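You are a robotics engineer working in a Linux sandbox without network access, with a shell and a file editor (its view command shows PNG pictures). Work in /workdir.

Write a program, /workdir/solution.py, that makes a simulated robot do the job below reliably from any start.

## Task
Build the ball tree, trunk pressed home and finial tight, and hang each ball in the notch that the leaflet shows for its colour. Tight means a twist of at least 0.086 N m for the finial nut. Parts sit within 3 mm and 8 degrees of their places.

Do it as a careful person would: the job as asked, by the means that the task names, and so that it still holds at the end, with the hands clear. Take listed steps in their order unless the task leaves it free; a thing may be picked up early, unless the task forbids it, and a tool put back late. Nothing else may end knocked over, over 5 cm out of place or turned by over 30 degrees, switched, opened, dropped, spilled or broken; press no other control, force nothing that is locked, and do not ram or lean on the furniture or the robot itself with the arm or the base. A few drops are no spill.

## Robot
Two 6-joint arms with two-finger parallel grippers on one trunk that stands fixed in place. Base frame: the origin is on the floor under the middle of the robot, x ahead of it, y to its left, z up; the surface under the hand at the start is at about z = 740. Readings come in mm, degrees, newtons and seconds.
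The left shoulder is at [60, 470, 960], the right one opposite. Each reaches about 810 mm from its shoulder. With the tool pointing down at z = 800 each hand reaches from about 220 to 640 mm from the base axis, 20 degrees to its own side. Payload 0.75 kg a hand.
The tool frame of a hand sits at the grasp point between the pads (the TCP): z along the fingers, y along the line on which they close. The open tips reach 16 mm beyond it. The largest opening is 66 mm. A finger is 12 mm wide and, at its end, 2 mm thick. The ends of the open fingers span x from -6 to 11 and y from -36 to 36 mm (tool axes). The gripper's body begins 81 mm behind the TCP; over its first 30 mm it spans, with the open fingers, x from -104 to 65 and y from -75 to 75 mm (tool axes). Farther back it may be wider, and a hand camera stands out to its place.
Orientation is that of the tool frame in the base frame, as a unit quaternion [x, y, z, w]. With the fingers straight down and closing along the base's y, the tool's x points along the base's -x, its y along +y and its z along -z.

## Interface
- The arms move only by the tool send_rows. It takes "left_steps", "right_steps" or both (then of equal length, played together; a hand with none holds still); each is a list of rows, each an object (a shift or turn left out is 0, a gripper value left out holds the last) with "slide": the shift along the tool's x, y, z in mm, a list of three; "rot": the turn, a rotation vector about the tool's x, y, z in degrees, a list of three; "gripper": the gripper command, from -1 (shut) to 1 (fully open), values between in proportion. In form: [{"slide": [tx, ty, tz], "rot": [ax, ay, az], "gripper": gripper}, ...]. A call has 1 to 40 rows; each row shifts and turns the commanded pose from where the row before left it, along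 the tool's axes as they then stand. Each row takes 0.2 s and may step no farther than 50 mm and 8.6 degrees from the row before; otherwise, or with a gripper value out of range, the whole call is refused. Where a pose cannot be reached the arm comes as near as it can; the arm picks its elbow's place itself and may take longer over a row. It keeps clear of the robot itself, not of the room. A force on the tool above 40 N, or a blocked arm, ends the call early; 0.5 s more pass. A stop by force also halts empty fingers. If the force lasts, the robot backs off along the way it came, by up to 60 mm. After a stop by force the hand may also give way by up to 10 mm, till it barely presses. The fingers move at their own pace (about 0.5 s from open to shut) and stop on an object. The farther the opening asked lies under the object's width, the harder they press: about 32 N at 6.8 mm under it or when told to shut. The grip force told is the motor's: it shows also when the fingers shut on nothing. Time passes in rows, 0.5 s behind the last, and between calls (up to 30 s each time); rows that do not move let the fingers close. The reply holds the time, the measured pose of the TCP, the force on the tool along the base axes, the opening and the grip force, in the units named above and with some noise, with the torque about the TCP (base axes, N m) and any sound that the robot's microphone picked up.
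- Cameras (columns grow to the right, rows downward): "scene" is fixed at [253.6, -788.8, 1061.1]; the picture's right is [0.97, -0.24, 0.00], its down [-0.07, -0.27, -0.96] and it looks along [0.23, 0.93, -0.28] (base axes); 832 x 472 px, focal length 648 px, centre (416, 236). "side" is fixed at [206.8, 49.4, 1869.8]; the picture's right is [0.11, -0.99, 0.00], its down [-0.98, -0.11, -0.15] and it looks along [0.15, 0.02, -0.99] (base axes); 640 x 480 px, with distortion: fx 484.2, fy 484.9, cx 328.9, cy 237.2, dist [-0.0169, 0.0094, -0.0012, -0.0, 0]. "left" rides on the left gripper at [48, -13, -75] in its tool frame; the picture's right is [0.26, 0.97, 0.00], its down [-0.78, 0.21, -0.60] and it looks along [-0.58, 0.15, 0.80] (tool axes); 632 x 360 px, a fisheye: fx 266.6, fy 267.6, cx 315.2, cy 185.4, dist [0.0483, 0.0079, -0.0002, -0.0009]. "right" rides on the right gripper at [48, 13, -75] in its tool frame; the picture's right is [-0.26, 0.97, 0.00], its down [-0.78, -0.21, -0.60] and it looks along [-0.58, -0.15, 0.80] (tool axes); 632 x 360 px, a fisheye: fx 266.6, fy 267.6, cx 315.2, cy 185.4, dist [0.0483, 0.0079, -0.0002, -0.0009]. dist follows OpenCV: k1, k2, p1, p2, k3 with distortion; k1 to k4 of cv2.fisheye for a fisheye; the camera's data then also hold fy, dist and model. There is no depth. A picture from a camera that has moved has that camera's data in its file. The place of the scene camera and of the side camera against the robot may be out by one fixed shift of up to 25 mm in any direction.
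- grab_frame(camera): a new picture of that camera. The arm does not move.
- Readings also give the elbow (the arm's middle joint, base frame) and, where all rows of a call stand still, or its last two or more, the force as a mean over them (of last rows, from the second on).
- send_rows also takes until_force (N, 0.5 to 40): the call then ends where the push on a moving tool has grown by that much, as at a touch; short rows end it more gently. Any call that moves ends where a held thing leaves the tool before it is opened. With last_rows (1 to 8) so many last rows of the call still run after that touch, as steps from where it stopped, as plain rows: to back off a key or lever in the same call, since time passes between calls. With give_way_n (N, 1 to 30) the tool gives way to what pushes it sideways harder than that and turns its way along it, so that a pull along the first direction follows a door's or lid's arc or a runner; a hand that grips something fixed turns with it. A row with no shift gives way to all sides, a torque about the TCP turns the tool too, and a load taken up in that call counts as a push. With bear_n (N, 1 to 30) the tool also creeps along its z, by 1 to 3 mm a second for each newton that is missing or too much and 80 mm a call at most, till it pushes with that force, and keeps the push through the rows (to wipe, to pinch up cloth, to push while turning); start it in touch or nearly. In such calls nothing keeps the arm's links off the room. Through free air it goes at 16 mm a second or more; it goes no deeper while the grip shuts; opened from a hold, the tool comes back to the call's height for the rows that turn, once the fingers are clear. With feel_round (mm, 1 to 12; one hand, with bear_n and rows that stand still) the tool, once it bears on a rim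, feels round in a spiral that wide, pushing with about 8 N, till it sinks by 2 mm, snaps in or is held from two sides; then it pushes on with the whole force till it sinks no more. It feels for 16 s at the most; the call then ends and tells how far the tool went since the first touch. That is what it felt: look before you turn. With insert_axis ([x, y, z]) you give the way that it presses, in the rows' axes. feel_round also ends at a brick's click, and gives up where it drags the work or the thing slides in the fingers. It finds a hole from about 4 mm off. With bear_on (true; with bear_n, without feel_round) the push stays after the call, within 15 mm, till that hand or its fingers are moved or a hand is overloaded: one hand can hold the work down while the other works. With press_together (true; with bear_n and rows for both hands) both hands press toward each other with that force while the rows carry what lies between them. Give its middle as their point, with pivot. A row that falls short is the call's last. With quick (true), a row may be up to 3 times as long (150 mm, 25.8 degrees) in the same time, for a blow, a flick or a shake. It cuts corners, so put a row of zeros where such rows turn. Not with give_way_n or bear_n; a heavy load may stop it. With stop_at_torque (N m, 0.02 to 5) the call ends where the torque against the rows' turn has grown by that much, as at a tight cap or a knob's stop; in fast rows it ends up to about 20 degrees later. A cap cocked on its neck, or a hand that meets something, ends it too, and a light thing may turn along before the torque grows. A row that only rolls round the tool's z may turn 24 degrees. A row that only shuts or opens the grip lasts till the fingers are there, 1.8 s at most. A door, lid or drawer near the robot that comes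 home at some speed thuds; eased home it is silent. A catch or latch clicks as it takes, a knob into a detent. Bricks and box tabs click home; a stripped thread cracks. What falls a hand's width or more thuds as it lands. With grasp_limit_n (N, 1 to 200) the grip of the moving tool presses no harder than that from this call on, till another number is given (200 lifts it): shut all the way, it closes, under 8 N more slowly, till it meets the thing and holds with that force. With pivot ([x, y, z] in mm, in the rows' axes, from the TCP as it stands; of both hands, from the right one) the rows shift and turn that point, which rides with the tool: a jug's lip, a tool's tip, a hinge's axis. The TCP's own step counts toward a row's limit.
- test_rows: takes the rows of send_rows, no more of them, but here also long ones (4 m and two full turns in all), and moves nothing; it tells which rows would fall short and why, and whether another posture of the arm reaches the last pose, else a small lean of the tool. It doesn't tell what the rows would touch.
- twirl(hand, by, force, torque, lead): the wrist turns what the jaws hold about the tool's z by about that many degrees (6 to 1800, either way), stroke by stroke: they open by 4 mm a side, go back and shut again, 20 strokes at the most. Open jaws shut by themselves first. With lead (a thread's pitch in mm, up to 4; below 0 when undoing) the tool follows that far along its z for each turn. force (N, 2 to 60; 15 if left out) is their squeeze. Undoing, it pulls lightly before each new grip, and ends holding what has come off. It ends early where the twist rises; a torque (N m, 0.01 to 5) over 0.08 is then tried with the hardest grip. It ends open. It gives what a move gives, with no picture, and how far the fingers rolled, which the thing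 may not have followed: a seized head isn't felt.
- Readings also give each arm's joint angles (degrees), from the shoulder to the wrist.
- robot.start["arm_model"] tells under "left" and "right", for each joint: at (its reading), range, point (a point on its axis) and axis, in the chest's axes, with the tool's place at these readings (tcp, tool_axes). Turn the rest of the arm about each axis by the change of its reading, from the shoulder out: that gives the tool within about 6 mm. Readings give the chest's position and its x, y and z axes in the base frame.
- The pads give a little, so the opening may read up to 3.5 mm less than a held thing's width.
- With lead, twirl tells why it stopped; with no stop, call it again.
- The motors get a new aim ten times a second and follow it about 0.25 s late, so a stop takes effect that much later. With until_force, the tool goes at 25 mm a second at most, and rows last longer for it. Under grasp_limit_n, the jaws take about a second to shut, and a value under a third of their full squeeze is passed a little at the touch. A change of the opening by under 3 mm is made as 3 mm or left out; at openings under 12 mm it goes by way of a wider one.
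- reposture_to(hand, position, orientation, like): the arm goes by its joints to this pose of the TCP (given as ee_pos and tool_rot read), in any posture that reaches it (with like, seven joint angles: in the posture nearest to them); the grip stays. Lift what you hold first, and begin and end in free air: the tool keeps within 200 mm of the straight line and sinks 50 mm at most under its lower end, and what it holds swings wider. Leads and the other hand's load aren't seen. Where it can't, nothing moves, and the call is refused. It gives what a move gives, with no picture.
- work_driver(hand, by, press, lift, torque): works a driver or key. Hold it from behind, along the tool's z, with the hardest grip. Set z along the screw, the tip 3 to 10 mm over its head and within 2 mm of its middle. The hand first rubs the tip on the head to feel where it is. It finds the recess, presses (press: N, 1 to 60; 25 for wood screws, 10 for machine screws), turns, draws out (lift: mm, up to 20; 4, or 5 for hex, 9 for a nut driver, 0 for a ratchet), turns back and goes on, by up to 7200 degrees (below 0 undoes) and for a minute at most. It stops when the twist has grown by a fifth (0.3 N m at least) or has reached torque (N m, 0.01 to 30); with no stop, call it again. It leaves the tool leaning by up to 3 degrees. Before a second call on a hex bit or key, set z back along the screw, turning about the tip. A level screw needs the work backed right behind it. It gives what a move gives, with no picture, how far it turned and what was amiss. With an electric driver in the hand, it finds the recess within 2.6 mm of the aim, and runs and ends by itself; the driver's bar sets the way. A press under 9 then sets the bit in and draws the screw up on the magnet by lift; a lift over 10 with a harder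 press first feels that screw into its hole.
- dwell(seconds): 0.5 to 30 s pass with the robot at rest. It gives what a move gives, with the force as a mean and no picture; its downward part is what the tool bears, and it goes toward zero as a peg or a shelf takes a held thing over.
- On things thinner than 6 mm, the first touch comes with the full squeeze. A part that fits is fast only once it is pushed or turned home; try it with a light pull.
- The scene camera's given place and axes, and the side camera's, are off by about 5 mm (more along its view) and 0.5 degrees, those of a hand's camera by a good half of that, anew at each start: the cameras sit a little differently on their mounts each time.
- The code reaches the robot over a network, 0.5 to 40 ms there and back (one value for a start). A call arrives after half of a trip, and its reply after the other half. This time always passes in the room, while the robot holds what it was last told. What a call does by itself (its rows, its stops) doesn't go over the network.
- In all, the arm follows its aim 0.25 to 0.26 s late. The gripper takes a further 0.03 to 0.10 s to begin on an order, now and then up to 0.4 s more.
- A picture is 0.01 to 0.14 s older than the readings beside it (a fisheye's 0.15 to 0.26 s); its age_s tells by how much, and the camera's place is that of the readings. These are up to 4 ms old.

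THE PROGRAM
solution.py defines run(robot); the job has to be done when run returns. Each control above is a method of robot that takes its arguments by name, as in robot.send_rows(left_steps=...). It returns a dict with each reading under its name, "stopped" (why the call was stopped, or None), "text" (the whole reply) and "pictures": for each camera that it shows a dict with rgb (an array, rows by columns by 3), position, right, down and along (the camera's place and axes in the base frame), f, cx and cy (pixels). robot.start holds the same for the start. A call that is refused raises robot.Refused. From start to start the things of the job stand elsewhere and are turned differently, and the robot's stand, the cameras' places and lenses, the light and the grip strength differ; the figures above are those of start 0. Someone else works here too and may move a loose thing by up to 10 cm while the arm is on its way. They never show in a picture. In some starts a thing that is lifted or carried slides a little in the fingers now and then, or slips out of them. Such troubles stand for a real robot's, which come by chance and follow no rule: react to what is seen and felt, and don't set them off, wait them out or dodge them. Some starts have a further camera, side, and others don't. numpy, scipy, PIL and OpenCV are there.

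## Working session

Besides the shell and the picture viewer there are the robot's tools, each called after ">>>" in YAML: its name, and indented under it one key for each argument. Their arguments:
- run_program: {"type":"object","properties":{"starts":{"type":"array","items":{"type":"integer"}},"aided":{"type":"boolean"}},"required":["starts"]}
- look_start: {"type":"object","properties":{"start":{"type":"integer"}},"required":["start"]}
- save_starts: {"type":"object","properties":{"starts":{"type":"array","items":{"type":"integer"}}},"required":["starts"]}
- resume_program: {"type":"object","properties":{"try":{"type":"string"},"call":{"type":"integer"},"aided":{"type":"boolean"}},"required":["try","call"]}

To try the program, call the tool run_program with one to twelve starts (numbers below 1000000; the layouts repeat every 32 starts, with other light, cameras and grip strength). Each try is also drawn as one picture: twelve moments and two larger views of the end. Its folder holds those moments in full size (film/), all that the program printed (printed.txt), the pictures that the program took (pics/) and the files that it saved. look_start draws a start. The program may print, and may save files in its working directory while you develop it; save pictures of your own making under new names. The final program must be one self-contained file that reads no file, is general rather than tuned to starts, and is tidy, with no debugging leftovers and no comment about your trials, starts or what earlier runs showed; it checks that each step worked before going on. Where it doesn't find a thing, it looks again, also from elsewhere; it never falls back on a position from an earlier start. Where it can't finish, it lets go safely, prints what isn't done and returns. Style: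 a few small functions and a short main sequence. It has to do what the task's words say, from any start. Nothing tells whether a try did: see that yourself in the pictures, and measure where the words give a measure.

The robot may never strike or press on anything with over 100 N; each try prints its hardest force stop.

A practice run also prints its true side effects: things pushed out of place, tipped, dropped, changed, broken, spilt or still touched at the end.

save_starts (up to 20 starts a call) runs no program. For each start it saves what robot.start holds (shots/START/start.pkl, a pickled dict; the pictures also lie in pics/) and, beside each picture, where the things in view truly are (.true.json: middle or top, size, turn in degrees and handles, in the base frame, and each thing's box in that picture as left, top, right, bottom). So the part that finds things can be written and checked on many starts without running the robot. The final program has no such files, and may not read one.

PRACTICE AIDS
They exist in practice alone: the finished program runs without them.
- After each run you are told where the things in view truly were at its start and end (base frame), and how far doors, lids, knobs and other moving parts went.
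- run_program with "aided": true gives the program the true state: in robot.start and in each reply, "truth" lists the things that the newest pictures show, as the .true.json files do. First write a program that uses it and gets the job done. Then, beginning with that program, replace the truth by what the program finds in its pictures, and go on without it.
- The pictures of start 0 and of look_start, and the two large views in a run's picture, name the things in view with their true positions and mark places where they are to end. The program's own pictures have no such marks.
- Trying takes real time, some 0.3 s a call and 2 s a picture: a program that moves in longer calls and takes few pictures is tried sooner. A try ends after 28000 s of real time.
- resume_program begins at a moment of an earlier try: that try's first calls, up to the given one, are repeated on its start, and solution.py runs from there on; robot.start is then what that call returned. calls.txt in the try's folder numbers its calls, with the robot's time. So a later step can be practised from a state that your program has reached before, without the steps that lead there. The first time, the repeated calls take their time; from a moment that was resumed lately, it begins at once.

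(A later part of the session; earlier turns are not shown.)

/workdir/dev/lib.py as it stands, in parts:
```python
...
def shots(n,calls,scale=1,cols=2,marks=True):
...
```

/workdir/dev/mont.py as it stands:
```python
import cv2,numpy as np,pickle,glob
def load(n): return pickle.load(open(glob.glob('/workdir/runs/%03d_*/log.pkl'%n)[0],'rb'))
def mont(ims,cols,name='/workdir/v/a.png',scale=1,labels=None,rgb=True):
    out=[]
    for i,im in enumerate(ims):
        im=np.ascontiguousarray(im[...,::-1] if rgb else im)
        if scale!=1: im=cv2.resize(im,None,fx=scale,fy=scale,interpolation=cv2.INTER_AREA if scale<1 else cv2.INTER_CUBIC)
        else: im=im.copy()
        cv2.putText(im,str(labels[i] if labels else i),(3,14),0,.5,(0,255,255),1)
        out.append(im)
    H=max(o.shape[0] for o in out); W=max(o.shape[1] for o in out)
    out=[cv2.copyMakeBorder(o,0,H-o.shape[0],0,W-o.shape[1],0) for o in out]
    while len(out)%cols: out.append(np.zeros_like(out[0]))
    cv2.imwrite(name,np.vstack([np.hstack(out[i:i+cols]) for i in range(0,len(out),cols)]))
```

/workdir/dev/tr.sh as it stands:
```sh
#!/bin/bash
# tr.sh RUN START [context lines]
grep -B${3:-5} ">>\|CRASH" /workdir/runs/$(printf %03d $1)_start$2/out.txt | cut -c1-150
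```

```bash
cd /workdir; cat src/32_fit.py src/40_hand.py; cat dev/lib.py
```

```text
# ---------------------------------------------------------------- fitting outlines to pictures

def find_edges(view, rows, reach):
    """Seeks an edge across each outline point: normals, pixels found, their weights, and what is in sight."""
    points, kind = rows[:, :3], rows[:, 9:]
    uv = view.project(points)
    side = np.cross(rows[:, 3:6], points - view.eye)
    side = unit(side * np.sign((side * rows[:, 6:9]).sum(1))[:, None])
    tangent = unit(view.project(points + .2 * rows[:, 3:6]) - uv)
    normal = tangent[:, ::-1] * [1, -1]
    normal *= np.sign(((view.project(points + .2 * side) - uv) * normal).sum(1))[:, None]
    steps = np.arange(-reach - 1.5, reach + 1.6, .5)
    line = uv[:, None] + normal[:, None] * steps[:, None]
    profile = sum(sample(view.channels, line + tangent[:, None] * k) for k in (-1, 0, 1)) / 3
    light, red, green = np.moveaxis(profile[:, :-4] - profile[:, 4:], 2, 0) / (profile[..., 0].mean(1)[:, None] + 15)
    size = np.sqrt(light ** 2 + red ** 2 + 2 * green ** 2)
    edge = np.select([kind == WOOD, kind == HOLE, kind == BRASS],
                     [np.maximum(red, 0) + .15 * size, light, .7 * red + green], size).clip(0)
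    steps, hidden = steps[2:-2], sample(view.hidden, line[:, 2:-2], 2) > np.where(kind == BY_FINGER, 1.1, .1)
    peak = np.pad((edge[:, 1:-1] >= edge[:, :-2]) & (edge[:, 1:-1] > edge[:, 2:]), ((0, 0), (1, 1)))
    merit = (peak & ~hidden) * (np.minimum(edge, .35) + .1 * edge) * (1 - .5 * (steps / (reach + .5)) ** 2)
    i, k = merit.argmax(1).clip(1, len(steps) - 2), np.arange(len(uv))
    a, b, c = edge[k, i - 1], edge[k, i], edge[k, i + 1]
    offset = steps[i] + .5 * np.clip(.5 * (a - c) / (a - 2 * b + c - 1e-9), -.5, .5)
    seen = ~hidden[:, len(steps) // 2]
    return normal, uv + normal * offset[:, None], np.clip((b - .04) / .16, 0, 1) * (merit[k, i] > 0) * seen, seen


class Fit:
    """The pose near a guess at which an outline meets the edges in some views, and a score from 0 to 1.

    The spread tells how far the guess may be out: mm along, then degrees about the axes of the pivot.
    """

    def __init__(self, views, shape, guess, spread, reaches=(8, 5, 3, 2, 2), pivot=None):
        prior, change = np.diag(1 / np.array(spread, float) ** 2), np.zeros(6)
        self.pose, self.pivot = guess, shift(at(guess)) if pivot is None else pivot
        for reach in reaches:
            slope, error, weight, seen = map(np.concatenate, zip(*[self.measure(v, shape, reach) for v in views]))
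            step = np.zeros(6)
            for scale in (reach / 2, reach / 3, reach / 4, reach / 4):
                trust = weight / (1 + ((error - slope @ step) / scale) ** 2) ** 2 / max(.5, scale) ** 2
                step = np.linalg.solve(slope.T @ (slope * trust[:, None]) + prior,
                                       slope.T @ (trust * error) - prior @ change)
            change += step
            self.pose = self.pivot @ shift(change[:3]) @ turn(change[3:]) @ inverse(self.pivot) @ guess
        self.good = weight * (abs(error - slope @ step) < 1 + .3 * (len(views) > 1))
        self.seen = seen.mean()
        self.score = self.good.sum() / max(seen.sum(), .25 * len(seen))
        self.match = self.good.sum() / max(seen.sum(), min(.25 * len(seen), 20))

    def measure(self, view, shape, reach):
        own = shape(placed(inverse(self.pose), view.eye))
        rows = moved(own, self.pose)
        normal, found, weight, seen = find_edges(view, rows, reach)
        self.edges = own[:, :3], normal, found
        uv = view.project(rows[:, :3])
        slope = np.stack([((view.project(rows[:, :3] + .1 * axis(self.pivot, k)) - uv) * normal).sum(1) / .1
                          for k in range(3)], 1)
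        slope = np.c_[slope, np.radians(np.cross(placed(inverse(self.pivot), rows[:, :3]), slope))]
        return slope, ((found - uv) * normal).sum(1), weight, seen


# ---------------------------------------------------------------- moving a hand

LENS_AXES = np.array([[-.2551, .9669, -.0004], [-.7754, -.2048, -.5973], [-.5776, -.1521, .802]]).T
OPEN = 66.0
# Spheres (x, y, z, radius) that stand for a finger, counted from its inner face, and for the gripper's body.
FINGER = np.array([(x, r + z * (z < 0) / -9, z, r) for z, r, xs in (
    (15, 1.5, (0, 7.5)), (9, 2.5, (-1, 7.5)), (1, 4, (-2, 3, 8)), (-9, 6.5, (-3, 8)), (-21, 9, (-6, 9)),
    (-34, 11, (-10, 2, 15)), (-47, 11, (-14, 2, 20)), (-60, 12, (-8, 12))) for x in xs])
BODY = np.array([(x, y, -83, 17) for x in (-11, 11) for y in range(-63, 64, 18)]
                + [(32, 11, -78, 15), (50, 11, -76, 21), (-12, -8, -112, 32), (-12, 8, -112, 32), (-55, 0, -118, 27)]
                + [(x, y, -112, 25) for x in (-85, -108) for y in (-11, 11)] + [(0, 0, -155, 44), (0, 0, -200, 44)])
FOREARM_SPHERES = np.array([(0, 0, z, 45) for z in range(0, 300, 45)])


class Hand:
    """An arm with its gripper and camera. Poses are true ones: the errors of the readings are taken out."""

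    def __init__(self, robot, side):
        self.robot, self.side = robot, side
        self.mirror = np.array([1, -1 if side == "left" else 1, 1])
        self.lens = shift(self.mirror * [48.65, 12.47, -74.24]) @ frame(
            self.mirror * LENS_AXES[:, 2], self.mirror * LENS_AXES[:, 0] * self.mirror[1])
        self.errors = np.zeros(15)
        self.parts, self.grips, self.parked, self.snapped, self.table_tones = [], None, False, False, None
        self.read(robot.start)
        self.sent, self.bias = forward(self.q - softness(self.q)[0]), np.eye(4)

    @property
    def command(self):
        """The commanded pose: the sum of all rows sent, corrected by what the readings have shown."""
        return self.bias @ self.sent

    @property
    def shoulder(self):
        return SHOULDER[self.side] + self.errors[6:9]

    @property
    def pose(self):
        return self.true_pose(self.q)

    @property
    def load(self):
        return self.parts[0] if self.parts else None

    def true_pose(self, q):
        return shift(self.shoulder) @ forward(q + self.errors[:6])

    def true_lens(self):
        return put_at(turn(self.errors[12:]) @ self.lens, at(self.lens) + self.errors[9:12])

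    def joints(self, poses):
        return backward(shift(-self.shoulder) @ poses) - self.errors[:6]

    def slack(self, poses):
        """By how many degrees the joints stay within their limits."""
        q = self.joints(poses)
        return np.minimum(q - JOINT_LOW, JOINT_HIGH - q).min(-1)

    def bearing(self, point):
        return heading(point - self.shoulder)

    def range(self, point):
        return norm((point - self.shoulder) * FLAT)

    def clearance(self, poses, opening, room, spare=0, limit=25):
        """The least gap between the room and the arm. All but the fingers count as thicker by spare."""
        finger = FINGER + [0, opening / 2, 0, 0]
        elbow = shift(self.shoulder) @ elbow_pose(self.joints(poses) + self.errors[:6])
        parts = ((poses, np.r_[finger, finger * [1, -1, 1, 1]], 0), (poses, BODY * np.r_[self.mirror, 1], spare),
                 (elbow, FOREARM_SPHERES, spare))
        return np.min([(room.distance(placed(pose, spheres[:, :3]), spheres[:, 3].max() + more + limit + room.DOUBT)
                        - spheres[:, 3] - more).min(-1) for pose, spheres, more in parts], 0).clip(None, limit)

    def gaps(self, poses, opening, room):
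        """The least gap between the room and the arm with its load."""
        gaps = self.clearance(poses, opening, room)
        if self.load:
            gaps = np.minimum(gaps, room.distance(placed(poses @ self.load.local, self.load.bulk), 30).min(-1))
        return gaps

    def read(self, reply):
        self.reading = shift(reply[self.side + "_ee_pos"] - SHOULDER[self.side])
        self.reading[:3, :3] = Rotation.from_quat(reply[self.side + "_tool_rot"]).as_matrix()
        self.q = backward(self.reading)
        self.width = reply[self.side + "_grip_width"]
        self.force = np.array(reply[self.side + "_contact_force"])
        self.twist = reply[self.side + "_torque"] @ axis(self.reading, 2)
        self.snapped |= "snap" in (reply.get("heard") or "")

    def play(self, rows, **options):
        try:
            reply = self.robot.send_rows(**{self.side + "_steps": rows}, **options)
        except self.robot.Refused as refusal:
            raise Trouble("a move was refused: %s" % refusal)
        self.read(reply)
        if reply["stopped"]:
            self.sent, self.bias = self.reading, np.eye(4)
            raise Trouble("the %s hand was stopped" % self.side)
        for row in rows:
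            self.sent = self.sent @ shift(row["slide"]) @ turn(row["rot"])

    def send(self, commands, opening=None, learn=True, **options):
        """Sends commanded poses as rows. The bias takes up half of what the arm then misses them by."""
        poses, expected = [self.command], self.q
        for command in commands:
            poses += list(between(poses[-1], command, 48, 8.3))
            expected = comes_to_rest(expected, command)
        steps = inverse(poses[:-1]) @ poses[1:]
        rows = [{"slide": at(step).tolist(), "rot": turn_vector(step).tolist()} for step in steps]
        if opening is not None:
            rows[0]["gripper"] = float(np.clip(2 * opening / OPEN - 1, -1, 1))
        for i in range(0, len(rows), 40):
            self.play(rows[i:i + 40], **options)
        if learn:
            aim = backward(self.command)
            self.bias = forward(aim + .5 * np.clip(self.q - expected, -1.5, 1.5)) @ inverse(forward(aim)) @ self.bias

    def track(self, path, opening=None):
        """Follows joint readings, each commanded ahead by the friction that will hold it back."""
        q, way, commands = self.q, np.zeros(6), []
        for i, goal in enumerate(path):
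            ahead = path[min(i + 2, len(path) - 1)] - q
            way = np.where(abs(ahead) > .12, np.sign(ahead), way)
            sag, friction = softness(goal)
            commands.append(forward(goal - sag + way * friction))
            q = goal
        self.send(commands + commands[-1:], opening)

    def line(self, *poses, step=20):
        """Moves straight through the poses."""
        path = np.concatenate([between(a, b, step) for a, b in zip((self.pose,) + poses, poses)])
        if self.slack(path).min() < -3:
            raise Trouble("the %s hand cannot reach there" % self.side)
        self.track(self.joints(path))

    def nudge(self, goal, point=0 * Z):
        """Moves a point of the tool toward a goal near by, by a shift alone, which is finer than a turn."""
        command = self.command
        for _ in range(30):
            miss = goal - placed(self.true_pose(comes_to_rest(self.q, command)), point)
            if norm(miss) > .05:
                command = shift(.6 * miss) @ command
        self.send(between(self.command, command, 4))

    def trim(self, goal, point=0 * Z):
        for _ in range(4):
            if norm(placed(self.pose, point) - goal) > 1:
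                self.nudge(goal, point)

    def ease(self, bias):
        """Stops pressing on what the tool has touched since it had this bias."""
        self.bias = bias
        self.nudge(at(self.pose))

    def creep(self, start, goal, pace, point=0 * Z):
        """Steps a point of the tool along a line, to its end or until it is stuck. Returns the length that is left."""
        back, bias = unit(start - goal), self.bias
        left = [(placed(self.pose, point) - goal) @ back]
        while left[-1] > .7:
            if len(left) > 4 and left[-5] - left[-1] < 1.5:
                self.ease(bias)
                break
            self.nudge(goal + back * max(left[-1] - pace, 0), point)
            left.append((placed(self.pose, point) - goal) @ back)
        return left[-1]

    def raised(self, q, height):
        """Joint readings like these that have the TCP at least about this high."""
        pose = self.true_pose(q)
        wrist = placed(pose, -Z * WRIST) - self.shoulder + Z * max(height - at(pose)[2], 0)
        reach = min(norm(wrist * FLAT), np.sqrt(max(590 ** 2 - wrist[2] ** 2, 1)))
        arm = self.joints(shift(self.shoulder + unit(wrist * FLAT) * reach + Z * (wrist[2] + WRIST)))[:3]
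        pitch = q[4] + (q[1:3] - arm[1:]).sum() * np.cos(np.radians(q[3]))
        return np.clip(np.r_[arm, q[3], pitch, q[5]], JOINT_LOW, JOINT_HIGH)

    def judge(self, stops, opening, room):
        """A path through these joint readings, and by how much it comes closer to the room than it should."""
        path = np.concatenate([np.linspace(a, b, int(max(abs(b - a) / [4, 3, 4, 7, 7, 7])) + 2)
                               for a, b in zip(stops, stops[1:]) if abs(b - a).max() > .5] + [stops[-1:]])
        poses = self.true_pose(np.insert(path, range(1, len(path)), (path[1:] + path[:-1]) / 2, 0))
        gaps = self.gaps(poses, opening, room)
        wanted = np.minimum(*[gaps[i] - 2 + .1 * norm(at(poses) - at(poses[i])) for i in (0, -1)]).clip(None, 22)
        return (wanted - gaps).max(), path, stops

    def travel(self, goal, room, opening=None):
        """Goes to a pose by the lowest way that is free. If none is, the best one is bent at random until it is."""
        end, best, random = self.joints(goal), (np.inf,), np.random.default_rng(0)
        self.parked = False
        for height in [0, 860, 900, 950, 1000, 1050, 1100, 1160, 1230] + 200 * [None]:
            if height is None:
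                bends = np.clip(best[2][1:3] + random.normal(0, 7, (2, 6)), JOINT_LOW, JOINT_HIGH)
            else:
                bends = self.raised(self.q, height), self.raised(end, height)
            way = self.judge(np.array([self.q, *bends, end]), max(opening or 0, self.width), room)
            best = min(best, way, key=lambda option: option[0])
            if best[0] < (4 if height is None else 0):
                break
        if best[0] > 14:
            raise Trouble("the %s hand finds no free way" % self.side)
        self.track(best[1], opening)

    def grip(self, opening, force=200):
        self.send([self.command] * 3, opening, learn=False, grasp_limit_n=force)

    def release(self, opening):
        """Opens the fingers, only a little at first, so that a load settles between them."""
        if self.load:
            self.grip(self.width + 5)
            self.load.give_to(None)
        self.grip(opening)

    def look(self):
        self.read(self.robot.dwell(seconds=.5))
        return View(self.robot.grab_frame(camera=self.side)["pictures"][self.side], self)

    def facing(self, target, turns, distance):
        """The poses with these orientations from which the camera sees the target between the fingers."""
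        sight = unit([-.36, -self.mirror[1] * .12, .92])
        return shift(target) @ turns @ shift(-at(self.lens) - np.multiply.outer(distance, sight))

    def park(self, room):
        bearing = 15 if self.side == "left" else -10
        place = self.shoulder * FLAT + placed(about(Z, bearing), [260, 0, 1090])
        self.travel(put_at(downward(bearing), place), room)
        self.parked = True

    def viewpoint(self, target, room, others=()):
        """A free pose near by that shows the target from the side, and not as the other views do."""
        turns = downward(self.bearing(target) + np.arange(0, 360, 20), (0, 15, 30, 45), (0, 60, -60))
        poses = np.concatenate([self.facing(target, turns, distance) for distance in (175, 215, 270)])
        poses = poses[self.slack(poses) > 3]
        sights = placed(poses, at(self.lens)) - target
        cost = (abs(self.joints(poses) - self.q) @ [.3, .3, .3, .1, .1, .1] + .4 * norm(sights)
                + abs(angle(sights, Z) - 38))
        for view in others:
            cost += 2 * np.maximum(45 - angle(sights, view.eye - target), 0)
        for i in np.argsort(cost)[:200]:
            line = target + np.outer(np.arange(60, 160, 10), unit(sights[i]))
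            if self.clearance(poses[i], OPEN, room) > 22 and room.distance(line).min() > 2:
                return poses[i]
        raise Trouble("the %s hand gets no view of it" % self.side)
import glob,pickle,time,sys,os,json
for _f in sorted(glob.glob('/workdir/src/*.py')): exec(compile(open(_f).read(),_f,'exec'))
from mont import mont
np.set_printoptions(suppress=True,precision=1,linewidth=200)
class Logged:
    def __init__(s,robot):
        s._r=robot; s.start=robot.start; s.Refused=robot.Refused; s._f=open('log.pk','wb'); s.n=0; s._w('start',{},robot.start); s.truth=robot.start.get('truth'); s.out=open('out.txt','w'); s.t=0
    def _w(s,name,k,r):
        r=dict(r); r['pictures']={c:dict(p,rgb=cv2.imencode('.png',p['rgb'])[1]) for c,p in r['pictures'].items()}
        pickle.dump((name,k,r),s._f); s._f.flush()
    def note(s,**k): pickle.dump(('note',k,{}),s._f)
    def say(s,*a): print('[%d]'%s.n,*a,file=s.out,flush=True)
    def __getattr__(s,name):
        def call(**k):
            r=getattr(s._r,name)(**k); s.n+=1; s._w(name,k,r); s.truth=r.get('truth') or s.truth; s.t=r.get('time',s.t)
            if r.get('stopped'): s.say('STOP',r['stopped'])
            return r
        return call
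def rundir(n): return glob.glob('/workdir/runs/%03d_*'%n)[0] if isinstance(n,int) else '/workdir/runs/%03d_start%d'%n
def loadlog(n):
    out=[]
    with open(rundir(n)+'/log.pk','rb') as f:
        while True:
            try: n,k,r=pickle.load(f)
            except EOFError: return out
            for p in r.get('pictures',{}).values(): p['rgb']=cv2.imdecode(p['rgb'],1)
            out.append((n,k,r))
class Stub: pass
def views(n,cal=True):
    L=loadlog(n); rb=Stub(); rb.start=L[0][2]; H={h:Hand(rb,h) for h in SHOULDER}; out=[]; tag=''; last=L[0][2]; i=0
    for name,k,r in L[1:]:
        if name=='note':
            if 'cal' in k and cal: H[k['h']].errors=k['cal']
            tag=k.get('tag',tag); continue
        i+=1
        if name=='grab_frame':
            c=k['camera']; pic=r['pictures'][c]; v=View(pic,H[c])
            v.pic=pic; v.tag=tag; v.truth=r.get('truth'); v.last=last; v.n=i; v.cam=c; out.append(v)
        elif 'time' in r: last=r
    for v in out: v.place()
    return out
def overlay(v,items,scale=2,crop=None):
    im=cv2.resize(v.rgb.clip(0,255).astype(np.uint8),None,fx=scale,fy=scale,interpolation=cv2.INTER_CUBIC); U=[]
    for shape,pose in items:
        uv=v.project(placed(pose,shape(placed(inverse(pose),v.eye))[:,:3])); U.append(uv)
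        for u in uv: cv2.circle(im,tuple(np.round(((u+.5)*scale-.5)*8).astype(int).clip(-99999,99999).tolist()),5,(255,0,255),-1,cv2.LINE_AA,3)
    if crop:
        U=np.concatenate(U); lo=np.clip(U.min(0)-crop,0,[600,330]); hi=np.maximum(U.max(0)+crop,lo+20); a=(lo*scale).astype(int); b=(hi*scale).astype(int); im=im[a[1]:b[1],a[0]:b[0]]
    return im
def rect(v,o,a,b,ra,rb,s=8,grid=5):
    A=np.arange(ra[0]*s,ra[1]*s)/s; B=np.arange(rb[1]*s,rb[0]*s,-1)/s
    P=np.array(o,float)+A[None,:,None]*np.array(a)+B[:,None,None]*np.array(b)
    im=cv2.remap(v.pic['rgb'],v.project(P).astype(np.float32),None,cv2.INTER_CUBIC)
    for x in range(int(np.ceil(ra[0]/grid))*grid,ra[1],grid):
        for y in range(int(np.ceil(rb[0]/grid))*grid,rb[1],grid): cv2.circle(im,(int((x-ra[0])*s),int((rb[1]-y)*s)),2 if x%(4*grid)==0 and y%(4*grid)==0 else 1,(255,0,255) if x and y else (0,255,0),-1)
    return im
def brief(T,*names):
    return '; '.join('%s %s y%d t%d'%(t['name'],np.int_(t['centre']),t['yaw'],t['tilt']) for t in T or [] if any(n in t['name'] for n in names))
def show(p): return '%s x%.1f z(%.0f>%.1f)'%(at(p),heading(axis(p,0)),heading(axis(p,2)),angle(axis(p,2),Z))
TRUTH0=json.load(open('/workdir/truth0.json'))
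def true_things(T):
    """things at their true poses (lying balls: the sphere only roughly)"""
    out=[]
    for t in T:
        n=t['name']; c=np.array(t['centre']); R=about(Z,t['yaw'])
        if n=='tree base': out.append(Thing(BASE,shift(c+Z*14)@R))
        if n=='ball board': out.append(Thing(BOARD,shift(c+Z*10)@R@about(Z,90)))
        if n=='tree trunk':
            out.append(Thing(TRUNK,shift(c-Z*90)@R))
            if c[2]<857: out.append(Thing(BLOCK,shift(c-Z*90)@R))
        if n=='notched arm': out.append(Thing(ARM,shift(c)@R))
        if n=='green bead': out.append(Thing(BEAD,shift(c)@R))
        if n=='finial nut': out.append(Thing(NUT,shift(c)@R@about(Y,t['tilt'])@shift(-Z*3.5)))
        if n.endswith(' ball'):
            R=R@(about(X,t['tilt']) if 80<t['tilt']<104 else about(Y,t['tilt'])); out.append(Thing(BALLS[n.split()[0]],shift(c)@R@shift(Z*27)))
    return out
class Replay:
    """answers the first n calls from a log, then hands over to the robot"""
    def __init__(s,log,n,robot=None):
        s.L=[l for l in loadlog(log) if l[0]!='note']; s.start=s.L[0][2]; s.n=n; s.i=0; s.robot=robot; s.Refused=robot.Refused if robot else KeyError; s.warned=False
    def __getattr__(s,name):
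        def call(**k):
            if s.i>=s.n:
                if s.robot is None: raise SystemExit('log ends')
                return getattr(s.robot,name)(**k)
            s.i+=1; n,k0,r=s.L[s.i]
            if n!=name: raise SystemExit('call %d differs: %s, was %s'%(s.i,name,n))
            if repr(k)!=repr(k0) and not s.warned: s.warned=True; print('call %d has other arguments'%s.i)
            return r
        return call
LOGS=[(23,0),(23,13)]+[(24,s) for s in (1,2,5,9,14,15,17,23,25,28)]
def calviews(n):
    V=views(n); C=pickle.load(open('/workdir/dev/cal.pk','rb'))
    for v in V: v.hand.errors=C[n[1],v.cam].copy(); v.place()
    return V,true_things(TRUTH0[str(n[1])])
def logged_survey(n):
    V,T=calviews(n); S=[v for v in V if v.tag in('survey','cal')]
    for h in SHOULDER:
        vs=[v for v in S if v.cam==h]; learn_table_tones(vs[0].hand,vs)
    return V,S,T
KINDS={k.name:k for k in [BASE,BOARD,BLOCK,TRUNK,ARM,BEAD,NUT]+BALL_KINDS}
_LOGS={}
def rawlog(n):
    if n not in _LOGS:
        out=[]
        with open(rundir(n)+'/log.pk','rb') as f:
            while True:
                try: out.append(pickle.load(f))
                except (EOFError,pickle.UnpicklingError): break
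        _LOGS[n]=out
    return _LOGS[n]
def frame_at(n,call):
    """the scene as the program knew it just before the picture of this call (or the next one)"""
    L=rawlog(n); rb=Stub(); rb.start=L[0][2]; sc=Scene.__new__(Scene); sc.hands=[Hand(rb,h) for h in SHOULDER]; sc.stale=False; i=0; last=L[0][2]
    for name,k,r in L[1:]:
        if name=='note':
            if 'top' in k: sc.top,sc.walls=k['top'],k['walls']
            if 'state' in k: st=k['state']
            i=k.get('offset',i)
            continue
        i+=1
        if name!='grab_frame': last=r if 'left_ee_pos' in r else last; continue
        if i>=call: break
    H={h.side:h for h in sc.hands}
    for h,d in zip(sc.hands,st['hands']): h.errors=d['errors']; h.table_tones=d['tones']; h.grips=globals().get(d['grips'][0]) if d['grips'] else None; h.read(last)
    sc.things=T=[Thing(KINDS[k_],loc) for k_,_,loc,_ in st['things']]
    for t,(_,ho,_,rest) in zip(T,st['things']):
        t.rest=rest
        if ho is not None: t.holder=H[ho] if isinstance(ho,str) else T[ho]; t.holder.parts.append(t)
    sc.base,sc.board,sc.block,sc.trunk=[[t for t in T if t.kind is k_][0] for k_ in (BASE,BOARD,BLOCK,TRUNK)]
    c=k['camera']; pic=dict(r['pictures'][c]); pic['rgb']=cv2.imdecode(pic['rgb'],1); v=View(pic,H[c]); v.pic=pic; v.truth=r.get('truth'); v.n=i
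    return sc,v
def shots(n,calls,scale=1,cols=2,marks=True):
    ims=[];lab=[]
    for c in calls:
        sc,v=frame_at(n if not isinstance(c,tuple) else (n,c[0]),c if not isinstance(c,tuple) else c[1]); lab.append(str(c))
        im=cv2.resize(v.pic['rgb'],None,fx=scale,fy=scale,interpolation=cv2.INTER_CUBIC)
        for t in sc.things if marks else []:
            for u in v.project(placed(t.pose,t.kind.shape(placed(inverse(t.pose),v.eye))[:,:3])): cv2.circle(im,tuple(np.round((u+.5)*scale-.5).astype(int).clip(-9999,9999).tolist()),0,(255,0,255),-1)
        ims.append(im)
    mont(ims,cols,labels=lab)
```

```bash
cd /workdir; sed -n 28,105p src/55_scene.py; for s in 4 9 18; do echo "=== $s"; dev/tr.sh 32 $s 3; done
```

```text
    return views


class Scene:
    """The hands and the things. The first views from above also calibrate the hands."""

    def __init__(self, hands):
        self.hands, self.things, self.stale = hands, [], False
        self.top = (GRID[..., 0] < 740) & (abs(GRID[..., 1] - 180) < 560)
        views = self.first_views()
        self.base, self.board = self.add(BASE, views), self.add(BOARD, views)
        calibrate([sighting for view in views for thing in self.things for sighting in self.glimpse(view, thing)])
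        for view in views:
            view.place()
        self.block = self.add(BLOCK, views)
        self.trunk = Thing(TRUNK, self.block.pose)
        self.trunk.give_to(self.block)
        self.things.append(self.trunk)
        self.top, self.walls = table_top(views, self.things)
        for kind in PARTS:
            self.add(kind, views)
        fits = [(view, thing, Fit([view], thing.kind.shape, thing.pose, [3, 3, 1, .5, .5, 2], (6, 4, 2, 2)))
                for view in views for thing in self.things if thing is not self.trunk and shows(view, thing) > .7]
        calibrate([sighting for sighting in fits if sighting[2].score > .72])

    def first_views(self):
        views, room = [], Room(UNSEEN)
        for hand in self.hands:
            hand.line(shift(Z * 25) @ hand.pose)
            hand.park(room)
        for hand in self.hands:
            own = survey_views(hand, room, Hand.look)
            learn_table_tones(hand, own)
            views += own
        return views

    def add(self, kind, views):
        place, yaw, likeness = search(kind, views, self.top, self.things)
        if likeness < .25:
            raise Trouble("no %s is to be seen" % kind.name)
        self.things.append(Thing(kind, locate(kind, best_views(views, place), place, yaw).pose))
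        return self.things[-1]

    @staticmethod
    def glimpse(view, thing):
        """A sighting of a thing in a view whose place is only roughly known, or none."""
        if shows(view, thing) < .6:
            return []
        place, yaw, _ = search(thing.kind, [view], around(thing.middle, 70))
        fit = locate(thing.kind, [view], place, yaw)
        fit = Fit([view], thing.kind.shape, fit.pose, [9, 9, 9, 3, 3, 3])
        period = 90 if thing.kind is BASE else 180
        laps = np.round(heading(axis(inverse(thing.pose) @ fit.pose, 0)) / period)
        fit = Fit([view], thing.kind.shape, fit.pose @ about(Z, -laps * period), [3, 3, 3, 1, 1, 1], (3, 2))
        return [(view, thing, fit)] if fit.score > .7 and fit.seen > .6 else []

    @property
    def bare(self):
        """Whether the tree has no arms yet."""
        return len(self.base.parts) < 2

    def loose(self, *kinds):
        """The things of these kinds that are on the table, from the one nearest to the tree."""
        return sorted((thing for thing in self.things if thing.kind in kinds and not thing.holder),
                      key=lambda thing: norm(thing.middle - self.base.middle))

    def room(self, without=(), floor=TABLE, aim=None):
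        """The obstacles. Those that are large, on the tree or aimed at are known exactly."""
        things = [thing for thing in self.things if thing not in without and not thing.root.holder]
        exact = [thing for thing in things
                 if thing is aim or thing.kind in SUPPORTS or thing.holder and thing.kind not in BALL_KINDS]
        return Room([self.walls] + [thing.points for thing in things if thing not in exact],
                    [thing.points for thing in exact], floor)

    def make_way_for(self, hand):
        for other in self.hands:
            if other is not hand and not other.parked:
                other.park(self.room())
=== 4
[872 1230s]    sight base 0.55/0.7 0.93/0.7 [-0. -0. -0.] 0.0deg 
[872 1230s]    found base [-56.9 -47.9   0.8] 7.7deg true-4-5-1 y-52 t0
[872 1230s]    entry 0.15 [1.  1.9 1.9]
[872 1230s] >> Trouble: the red ball is not where it was.
--
[1055 1525s]    sight base 0.53/0.7 0.72/0.8 [ 0. -0.  0.] 0.0deg 
[1055 1525s]    found base [-50.2 -37.7   1.9] 6.5deg true-4-5-1 y-54 t0
[1055 1525s]    entry 0.20 [ 0.1 -0.5  7.1]
[1055 1525s] >> Trouble: the red ball is not where it was.
--
[1244 1844s]    sight base 0.46/0.7 0.75/0.8 [-0.  0.  0.] 0.1deg 
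[1244 1844s]    found base [ 6.1 -2.2  0.6] 24.8deg true-4-5-2 y-66 t0
[1244 1844s]    entry 0.15 [-0.7 -0.7 -2.4]
[1244 1844s] >> Trouble: the red ball is not where it was.
--
[1427 2154s]    sight base 0.46/0.6 0.75/0.8 [0. 0. 0.] 0.0deg 
[1427 2154s]    found base [-41.4 -18.1   0.9] 19.4deg true-4-4-1 y-76 t0
[1427 2154s]    entry 0.17 [ 0.9 -0.2 11.6]
[1427 2154s] >> Trouble: the red ball is not where it was.
--
[2123 3239s]    aimed 1.00/63 [-0.   0.1 -0.1] yaw0.0
[2132 3248s]    creep [0.  0.  0.2] n4 [ 0.8 -1.   1.8] 
[2137 3252s]    creep [-1.   0.4 -0.3] n5 [0.3 0.2 1.6] 
[2141 3257s] >> Not done: no way to go on was found.
=== 9
[1161 1692s]  PICK blue ball right SPHERE_GRIPS cost215 lean32>61 to board [ 403.4 -189.4  817.9] x89 z(92>14)
[1164 1700s]    sight blue ball 0.49/1.0 0.48/1.0 [-0.3  0.3 -1.4] 1.7deg 
[1170 1706s]    creep [ 0.8 -0.6  0.4] n5 [-0.1 -0.3  2.1] 
[1173 1710s] >> Trouble: the fingers missed the blue ball.
[1181 1727s]    locate blue ball 0.41 [ 187.1 -345.7  765.6] x-64 z(-145>82)
[1181 1727s] >> Trouble: the blue ball is not where it was.
--
[1257 1865s]    locate cream ball 0.57 [404.3 -50.  808.8] x51 z(155>2)
[1257 1865s]    locate yellow ball 0.73 [ 556.4 -267.1  811.9] x-170 z(-171>1)
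[1264 1898s]    locate blue ball 0.41 [ 187.9 -346.1  765.7] x-64 z(-144>82)
[1264 1898s] >> Trouble: the blue ball is not where it was.
--
[1340 2037s]    locate cream ball 0.57 [404.8 -50.2 808.2] x51 z(154>2)
[1340 2037s]    locate yellow ball 0.73 [ 556.1 -267.3  812. ] x10 z(-163>1)
[1347 2067s]    locate blue ball 0.40 [ 185. -343.  761.] x-62 z(-150>88)
[1347 2067s] >> Trouble: the blue ball is not where it was.
--
[1423 2207s]    locate cream ball 0.57 [404.4 -49.9 809. ] x49 z(150>2)
[1423 2207s]    locate yellow ball 0.66 [ 555.3 -267.4  812.2] x-171 z(-163>1)
[1430 2236s]    locate blue ball 0.42 [ 184.7 -342.6  761. ] x-63 z(-150>88)
[1430 2236s] >> Trouble: the blue ball is not where it was.
--
[1507 2382s]    locate cream ball 0.58 [404.9 -50.2 808.2] x50 z(151>2)
[1507 2382s]    locate yellow ball 0.69 [ 556.  -267.4  812. ] x12 z(-162>1)
[1514 2411s]    locate blue ball 0.40 [ 188.8 -348.1  765.6] x-56 z(-141>82)
[1514 2411s] >> Trouble: the blue ball is not where it was.
=== 18
[1359 1857s]    sight base 0.66/0.7 0.85/0.8 [-0. -0. -0.] 0.0deg 
[1359 1857s]    found base [ 63.5 -39.6   0.7] 3.6deg true+1-1-1 y-121 t0
[1359 1857s]    entry 0.23 [1.5 0.2 6.4]
[1359 1857s] >> Trouble: the blue ball is not where it was.
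--
[1521 2130s]    load 0.84 max0.87/16 [ 0.   0.1 -0.1] 0.4deg w30.2 true+2-1+0 y-32 t14
[1524 2133s]    load 0.83 max0.86/16 [ 0.   0.2 -0.3] 0.2deg w30.2 true+1-0-0 y-32 t14
[1524 2133s]    sight arm 0.26/0.0 0.00/0.0 0.00/0.0 0.00/0.0 0.26/0.2 [-0.2 -0.4 -0.8] 0.2deg FAILED
[1524 2133s] >> Trouble: the arm is not where it was.
--
[1637 2331s]   examined blue ball true+1-2-1 y-42 t4
[1637 2331s] BRING cream ball cpu185
[1644 2354s]    locate cream ball 0.41 [457.5 -59.4 817.6] x-69 z(-53>20)
[1644 2354s] >> Trouble: the cream ball is not where it was.
--
[1719 2480s]    locate cream ball 0.53 [457.3 -58.7 816.7] x-72 z(-57>20)
[1719 2480s]    locate yellow ball 0.68 [646.9 124.9 810.3] x68 z(160>1)
[1725 2504s]    locate cream ball 0.42 [456.4 -59.8 818.4] x106 z(-58>20)
[1725 2504s] >> Trouble: the cream ball is not where it was.
--
[1800 2631s]    locate cream ball 0.53 [457.7 -58.4 816.6] x107 z(-55>20)
[1800 2631s]    locate yellow ball 0.70 [646.3 124.8 810.3] x67 z(172>2)
[1806 2664s]    locate cream ball 0.41 [458.  -59.3 818.6] x107 z(-51>21)
[1806 2664s] >> Trouble: the cream ball is not where it was.
--
[2098 3158s]    found base [-1.2  0.3 -0.6] 0.8deg true+1-2-1 y-121 t0
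[2098 3158s]    entry 0.52 [-0.2 -1.6  2.1]
[2098 3158s]   examined yellow ball true+2-0-1 y-39 t3
[2100 3173s] >> The tree is built and all balls hang.
```

```bash
cd /workdir; awk -F'[][ ]' '$2>=760 && $2<=880' runs/032_start4/out.txt | cut -c1-160; cat dev/tl.py
```

```text
[764 1076s]    twists 114 8 5 9 7 6 6 10 8 5 10 7 4 5 7 7 6 8 7 5 [ 0.  -1.1 -0.5] true-7-6-1 y-123 t0
[790 1108s]    twists 133 5 8 3 3 5 8 6 7 5 7 7 6 5 5 3 8 9 5 7 [ 0.4 -1.3  5.6] true-5-6-1 y-69 t0
[800 1125s]    twists 137 10 14 20 23 [-3.2  1.1  7.5] true-4-5-1 y-132 t0
[802 1128s] MOVE_TREE  cpu89
[808 1137s]    locate base 0.50 [433.9 370.1 768.2] x2 z(19>0)
[808 1137s]    sight base 0.46/0.9 0.75/0.8 [-0. -0.  0.] 0.0deg 
[808 1137s]    found base [ 1.4  0.3 -0.5] 3.8deg true-4-5-1 y-49 t0
[808 1137s]   examined base true-4-5-1 y-49 t0
[808 1137s] BRING red ball cpu92
[815 1157s]    locate red ball 0.64 [484.6 127.3 809.6] x43 z(165>0)
[815 1157s]   examined red ball true-4-4-1 y-135 t0
[815 1157s]  PICK red ball left RING_GRIPS cost20 lean15>14 to arm [386.7 319.5 860.2] x-133 z(27>1)
[818 1163s]    sight red ball 0.60/1.0 0.61/1.0 [ 1.2 -0.3 -2.5] 2.8deg 
[825 1171s]    creep [-0.2 -0.1  0.1] n6 [-8.7  6.3  0.6] 
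[829 1176s]    load 0.59 max0.60/16 [ 0.   0.3 -1.3] 1.0deg w29.0 true-5-5+1 y-135 t3
[829 1176s]   picked true-5-5+1 y-135 t3
[829 1176s]  PUT red ball left RING_GRIPS cost16 lean16>15 to arm [482.8 421.3 858.9] x47 z(27>1)
[833 1185s]    load 0.57 max0.60/16 [-0.3  0.2 -0. ] 0.2deg w29.0 true-4-6+3 y-132 t1
[836 1188s]    load 0.59 max0.60/16 [ 0.2  0.2 -0.3] 0.3deg w29.0 true-4-6+2 y-132 t1
[836 1188s]    sight arm 0.17/0.1 0.55/0.1 0.03/0.2 [-1.2 -0.6 -0.9] 2.1deg 
[836 1188s]    aimed 0.03/1 [-0.   0.   0.1] yaw0.1
[859 1210s]    creep [-2.1 -3.2 -1.1] n21 [10.3  3.8 -0.4] 
[862 1213s]    creep [-1.3 -4.4 -0.2] n3 [4.  1.  3.7] 
[872 1230s]    locate base 0.60 [377.6 320.9 768.6] x-9 z(-105>0)
[872 1230s]    sight base 0.55/0.7 0.93/0.7 [-0. -0. -0.] 0.0deg 
[872 1230s]    found base [-56.9 -47.9   0.8] 7.7deg true-4-5-1 y-52 t0
[872 1230s]    entry 0.15 [1.  1.9 1.9]
[872 1230s] >> Trouble: the red ball is not where it was.
[873 1235s] LOOK AGAIN
import sys; sys.path.insert(0,'/workdir/dev')
from lib import *
def timeline(n,a,b,*names,side='left'):
    i=0; rb=Stub(); L=rawlog(n); rb.start=L[0][2]; H=Hand(rb,side)
    for name,k,r in L[1:]:
        if name=='note':
            i=k.get('offset',i)
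            if 'state' in k: H.errors=k['state']['hands'][side=='right']['errors']
            continue
        i+=1
        if a<=i<=b and name!='dwell':
            if name!='grab_frame': H.read(r)
            print(i,name[:4],len(k.get(side+'_steps',[])),at(H.pose),'w%.1f'%H.width,np.round(H.force).astype(int),brief(r.get('truth'),*names))
if __name__=='__main__': timeline((int(sys.argv[1]),int(sys.argv[2])),int(sys.argv[3]),int(sys.argv[4]),*sys.argv[5:])
```

```bash
cd /workdir; awk -F'[][ ]' '$2>=1270 && $2<=1362' runs/032_start18/out.txt | cut -c1-160
```

```text
[1278 1744s]    creep [ 0.1  0.3 -0.5] n16 [ 7.   2.1 -1.7] 
[1282 1748s]    creep [ 0.1 -0.1  0.4] n4 [2.1 0.1 1.8] 
[1292 1764s]    locate base 0.55 [477.3 476.  768. ] x15 z(-165>0)
[1292 1764s]    sight base 0.48/0.7 0.76/0.8 [0. 0. 0.] 0.0deg 
[1292 1764s]    found base [0.  0.7 0.3] 0.6deg true+1-2-1 y-118 t0
[1292 1764s]    entry 0.50 [0.5 0.7 0.9]
[1292 1764s]   examined red ball true+2-1+0 y-123 t2
[1292 1764s] BRING blue ball cpu132
[1298 1780s]    locate blue ball 0.70 [294.7 191.7 810.1] x74 z(125>0)
[1298 1780s]   examined blue ball true+3-3-1 y-108 t0
[1298 1780s]  PICK blue ball left RING_GRIPS cost7 lean0>0 to arm [413.9 506.4 905.1] x155 z(120>0)
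[1301 1784s]    sight blue ball 0.59/1.0 0.59/1.0 [-0.4 -0.6 -0.8] 0.5deg 
[1307 1791s]    creep [-0.2  0.6 -0. ] n5 [0.1 0.1 2.1] 
[1312 1798s]    load 0.71 max0.72/16 [-0.1 -0.5  0.2] 1.1deg w29.5 true+4-2-0 y-108 t2
[1312 1798s]   picked true+4-2-0 y-108 t2
[1312 1798s]  PUT blue ball left RING_GRIPS cost5 lean3>1 to arm [413.9 506.4 905.1] x155 z(120>0)
[1317 1811s]    load 0.60 max0.60/16 [ 0.2  0.4 -0.2] 0.4deg w29.5 true+1-3+0 y-26 t0
[1320 1814s]    load 0.63 max0.69/16 [0.1 0.3 0.1] 0.6deg w29.5 true+1-3+1 y-25 t0
[1320 1814s]    sight arm 0.63/0.4 0.86/0.3 0.39/0.4 [ 1.9  0.1 -0.1] 0.9deg 
[1320 1814s]    aimed 0.43/30 [ 0.7  0.5 -0.1] yaw-0.5
[1341 1835s]    creep [-0.1  0.2  0.4] n19 [-12.5   5.5   3.4] 
[1349 1841s]    creep [0.2 2.1 0.6] n8 [-10.6   8.1  15.5] 
[1351 1844s] SOUND thud
[1359 1857s]    locate base 0.59 [542.8 439.2 768.3] x-14 z(78>0)
[1359 1857s]    sight base 0.66/0.7 0.85/0.8 [-0. -0. -0.] 0.0deg 
[1359 1857s]    found base [ 63.5 -39.6   0.7] 3.6deg true+1-1-1 y-121 t0
[1359 1857s]    entry 0.23 [1.5 0.2 6.4]
[1359 1857s] >> Trouble: the blue ball is not where it was.
[1360 1861s] LOOK AGAIN
```

```bash
cd /workdir; cat src/30_outlines.py | head -130; cd dev; python3 -c "
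from lib import *
shots(32,[(4,833),(4,836),(18,1317),(18,1320)],1.3,2)"
```

```text
# ---------------------------------------------------------------- outlines of the parts
# An outline is an array with a row for each point: place, tangent, outward direction and kind of edge.

WOOD, HOLE, BRASS, ANY, BY_FINGER = range(5)
BASE_HIGH, BOARD_HIGH, BLOCK_HIGH, HUB_HIGH, BEAD_HIGH = 28, 20, 26, 14, 32
TENON, COLLAR, SHANK_TOP, STUD_TOP = 20, 96, 186, 199
BALL, RING, RING_BORE, RING_UP, TAIL = 21, 15, 13.3, 40, 29
BOARD_HOLES = np.array([[x, y, 0] for x in (-102, -34, 34, 102) for y in (-36, 36)])
NUT_PROFILE = [(12, 0), (13.5, 3), (13.5, 13), (12.3, 21), (7.5, 29), (.5, 35)]


def outline(points, tangent, outward, kind):
    shape = points.shape
    return np.c_[points, np.broadcast_to(tangent, shape), np.broadcast_to(outward, shape), np.full(shape[0], kind)]


def moved(rows, pose):
    return np.c_[placed(pose, rows[:, :3]), rows[:, 3:6] @ pose[:3, :3].T, rows[:, 6:9] @ pose[:3, :3].T, rows[:, 9]]


def segment(a, b, outward, kind, step):
    n = max(2, int(norm(b - a) / step))
    return outline(a + np.outer(np.arange(1, n + 1) / (n + 1), b - a), unit(b - a), outward, kind)


def circle(centre, radius, kind, n):
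    out = spokes(n)
    return outline(centre + out * radius, np.cross(Z, out), -out if kind == HOLE else out, kind)


def square_hole(z, half):
    return np.concatenate([segment(Z * z + half * (a - b), Z * z + half * (a + b), -a, HOLE, 1.2)
                           for a, b in ((X, Y), (Y, X), (-X, Y), (-Y, X))])


def box(low, high, eye, step):
    corners = np.array([low, high], float)
    seen = np.array([eye < corners[0], eye > corners[1]])
    rows = [np.zeros((0, 10))]
    for k, u, v in itertools.product(range(3), (0, 1), (0, 1)):
        i, j = (k + 1) % 3, (k + 2) % 3
        if seen[u, i] != seen[v, j]:
            ends, out = corners.copy(), np.zeros(3)
            ends[:, i], ends[:, j], out[i], out[j] = corners[u, i], corners[v, j], 2 * u - 1, 2 * v - 1
            rows.append(segment(*ends, out, WOOD, step))
    return np.concatenate(rows)


def lathe(profile, eye, kind=WOOD, n=48, step=2):
    """The silhouette of a convex turned shape; its profile lists (radius, height) from the bottom up."""
    rz = np.array([(0, profile[0][1]), *profile, (0, profile[-1][1])], float)
    normal = unit(np.diff(rz, axis=0)[:, ::-1] * [1, -1])
    out, rows = spokes(n), []
    seen = normal[:, :1] * (out @ eye - rz[:-1, :1]) + normal[:, 1:] * (eye[2] - rz[:-1, 1:]) > 0
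    for i in range(1, len(rz) - 1):
        rim, mean = out[seen[i - 1] != seen[i]], normal[i - 1] + normal[i]
        rows.append(outline(rim * rz[i, 0] + Z * rz[i, 1], np.cross(Z, rim), rim * mean[0] + Z * mean[1], kind))
        c = (rz[i, 0] - normal[i, 1] * (eye[2] - rz[i, 1]) / (normal[i, 0] + 1e-9)) / (norm(eye[:2]) + 1e-9)
        for sign in (-1, 1) if abs(c) < 1 and i < len(rz) - 2 else ():
            e = axis(about(Z, heading(eye) + sign * np.degrees(np.arccos(c))), 0)
            ends = np.outer(rz[i:i + 2, 0], e) + np.outer(rz[i:i + 2, 1], Z)
            rows.append(segment(*ends, e * normal[i, 0] + Z * normal[i, 1], kind, step))
    return np.concatenate(rows)


def sphere(centre, radius, eye, n=48):
    axes, k = frame(eye - centre, [.3, .9, .1]), min(radius / norm(eye - centre), .99)
    out, sight = placed(axes, spokes(n)), axis(axes, 2)
    return outline(centre + radius * (out * np.sqrt(1 - k * k) + sight * k), np.cross(sight, out), out, ANY)


def behind_sphere(points, centre, radius, eye):
    way = unit(points - eye)
    along = np.minimum(way @ (centre - eye), norm(points - eye))
    return norm(eye + way * along[:, None] - centre) < radius


def base_outline(eye):
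    """Origin: the mouth of the socket."""
    return np.concatenate([lathe([(70, -24), (70, -3), (67, 0)], eye, n=96), square_hole(0, 7.2)])


def board_outline(eye):
    """Origin: the middle of the top."""
    return np.concatenate([box([-135, -66, -BOARD_HIGH], [135, 66, 0], eye, 6)]
                          + [circle(hole, 10.8, HOLE, 16) for hole in BOARD_HOLES])


def block_outline(eye):
    """Origin: the middle of the top."""
    return box([-45, -45, -BLOCK_HIGH], [45, 45, 0], eye, 3)


def trunk_outline(eye):
    """Origin: the shoulder above the tenon."""
    collar, top = circle(Z * COLLAR, 12, ANY, 32), SHANK_TOP - 1.6
    rows = [lathe([(12, 0), (12, COLLAR)], eye, ANY, 32, 6), collar[collar[:, :2] @ eye[:2] > 144],
            lathe([(2.9, SHANK_TOP), (2.9, STUD_TOP)], eye, ANY, n=12)]
    for a, b in zip(spokes(4), np.roll(spokes(4), 1, 0)):
        if max(a @ eye, b @ eye) > 5:
            rows.append(segment(5 * (a + b) + Z * 135, 5 * (a + b) + Z * top, a + b, BY_FINGER, 3))
            rows.append(segment(5 * (a + b) + Z * COLLAR, 5 * (a + b) + Z * 135, a + b, ANY, 5))
        if a @ eye > 5:
            rows += [segment(half * (a - b) + Z * z, half * (a + b) + Z * z, Z, BY_FINGER, 1)
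                     for half, z in ((5, top), (3.5, SHANK_TOP))]
    return np.concatenate(rows)


def arm_outline(eye):
    """Origin: the middle of the hub. The bar runs along x."""
    rows = [box([-13, -13, -7], [13, 13, 7], eye, 1.5), square_hole(7 * np.sign(eye[2]), 5.5)]
    for sign, (a, b) in itertools.product((-1, 1), ((20, 62), (78, 114), (130, 140))):
        piece = box([min(sign * a, sign * b), -3, -7], [max(sign * a, sign * b), 3, 5], eye, (b - a) / 9)
        rows.append(piece[(abs(piece[:, 3]) > .5) | (abs(piece[:, 0]) > 139)])
    return np.concatenate(rows)


def bead_outline(eye):
    """Origin: the middle."""
    ball, top = sphere(0 * Z, 20.3, eye), BEAD_HIGH / 2 * np.sign(eye[2])
    face = [circle(Z * top, 12.5, WOOD, 32), square_hole(top, 5.5)] if abs(eye[2]) > 25 else []
    return np.concatenate([ball[abs(ball[:, 2]) < BEAD_HIGH / 2]] + face)


def nut_outline(eye):
    """Origin: the middle. The tip points along z."""
    return lathe([(r, z - 14) for r, z in NUT_PROFILE], eye)
```

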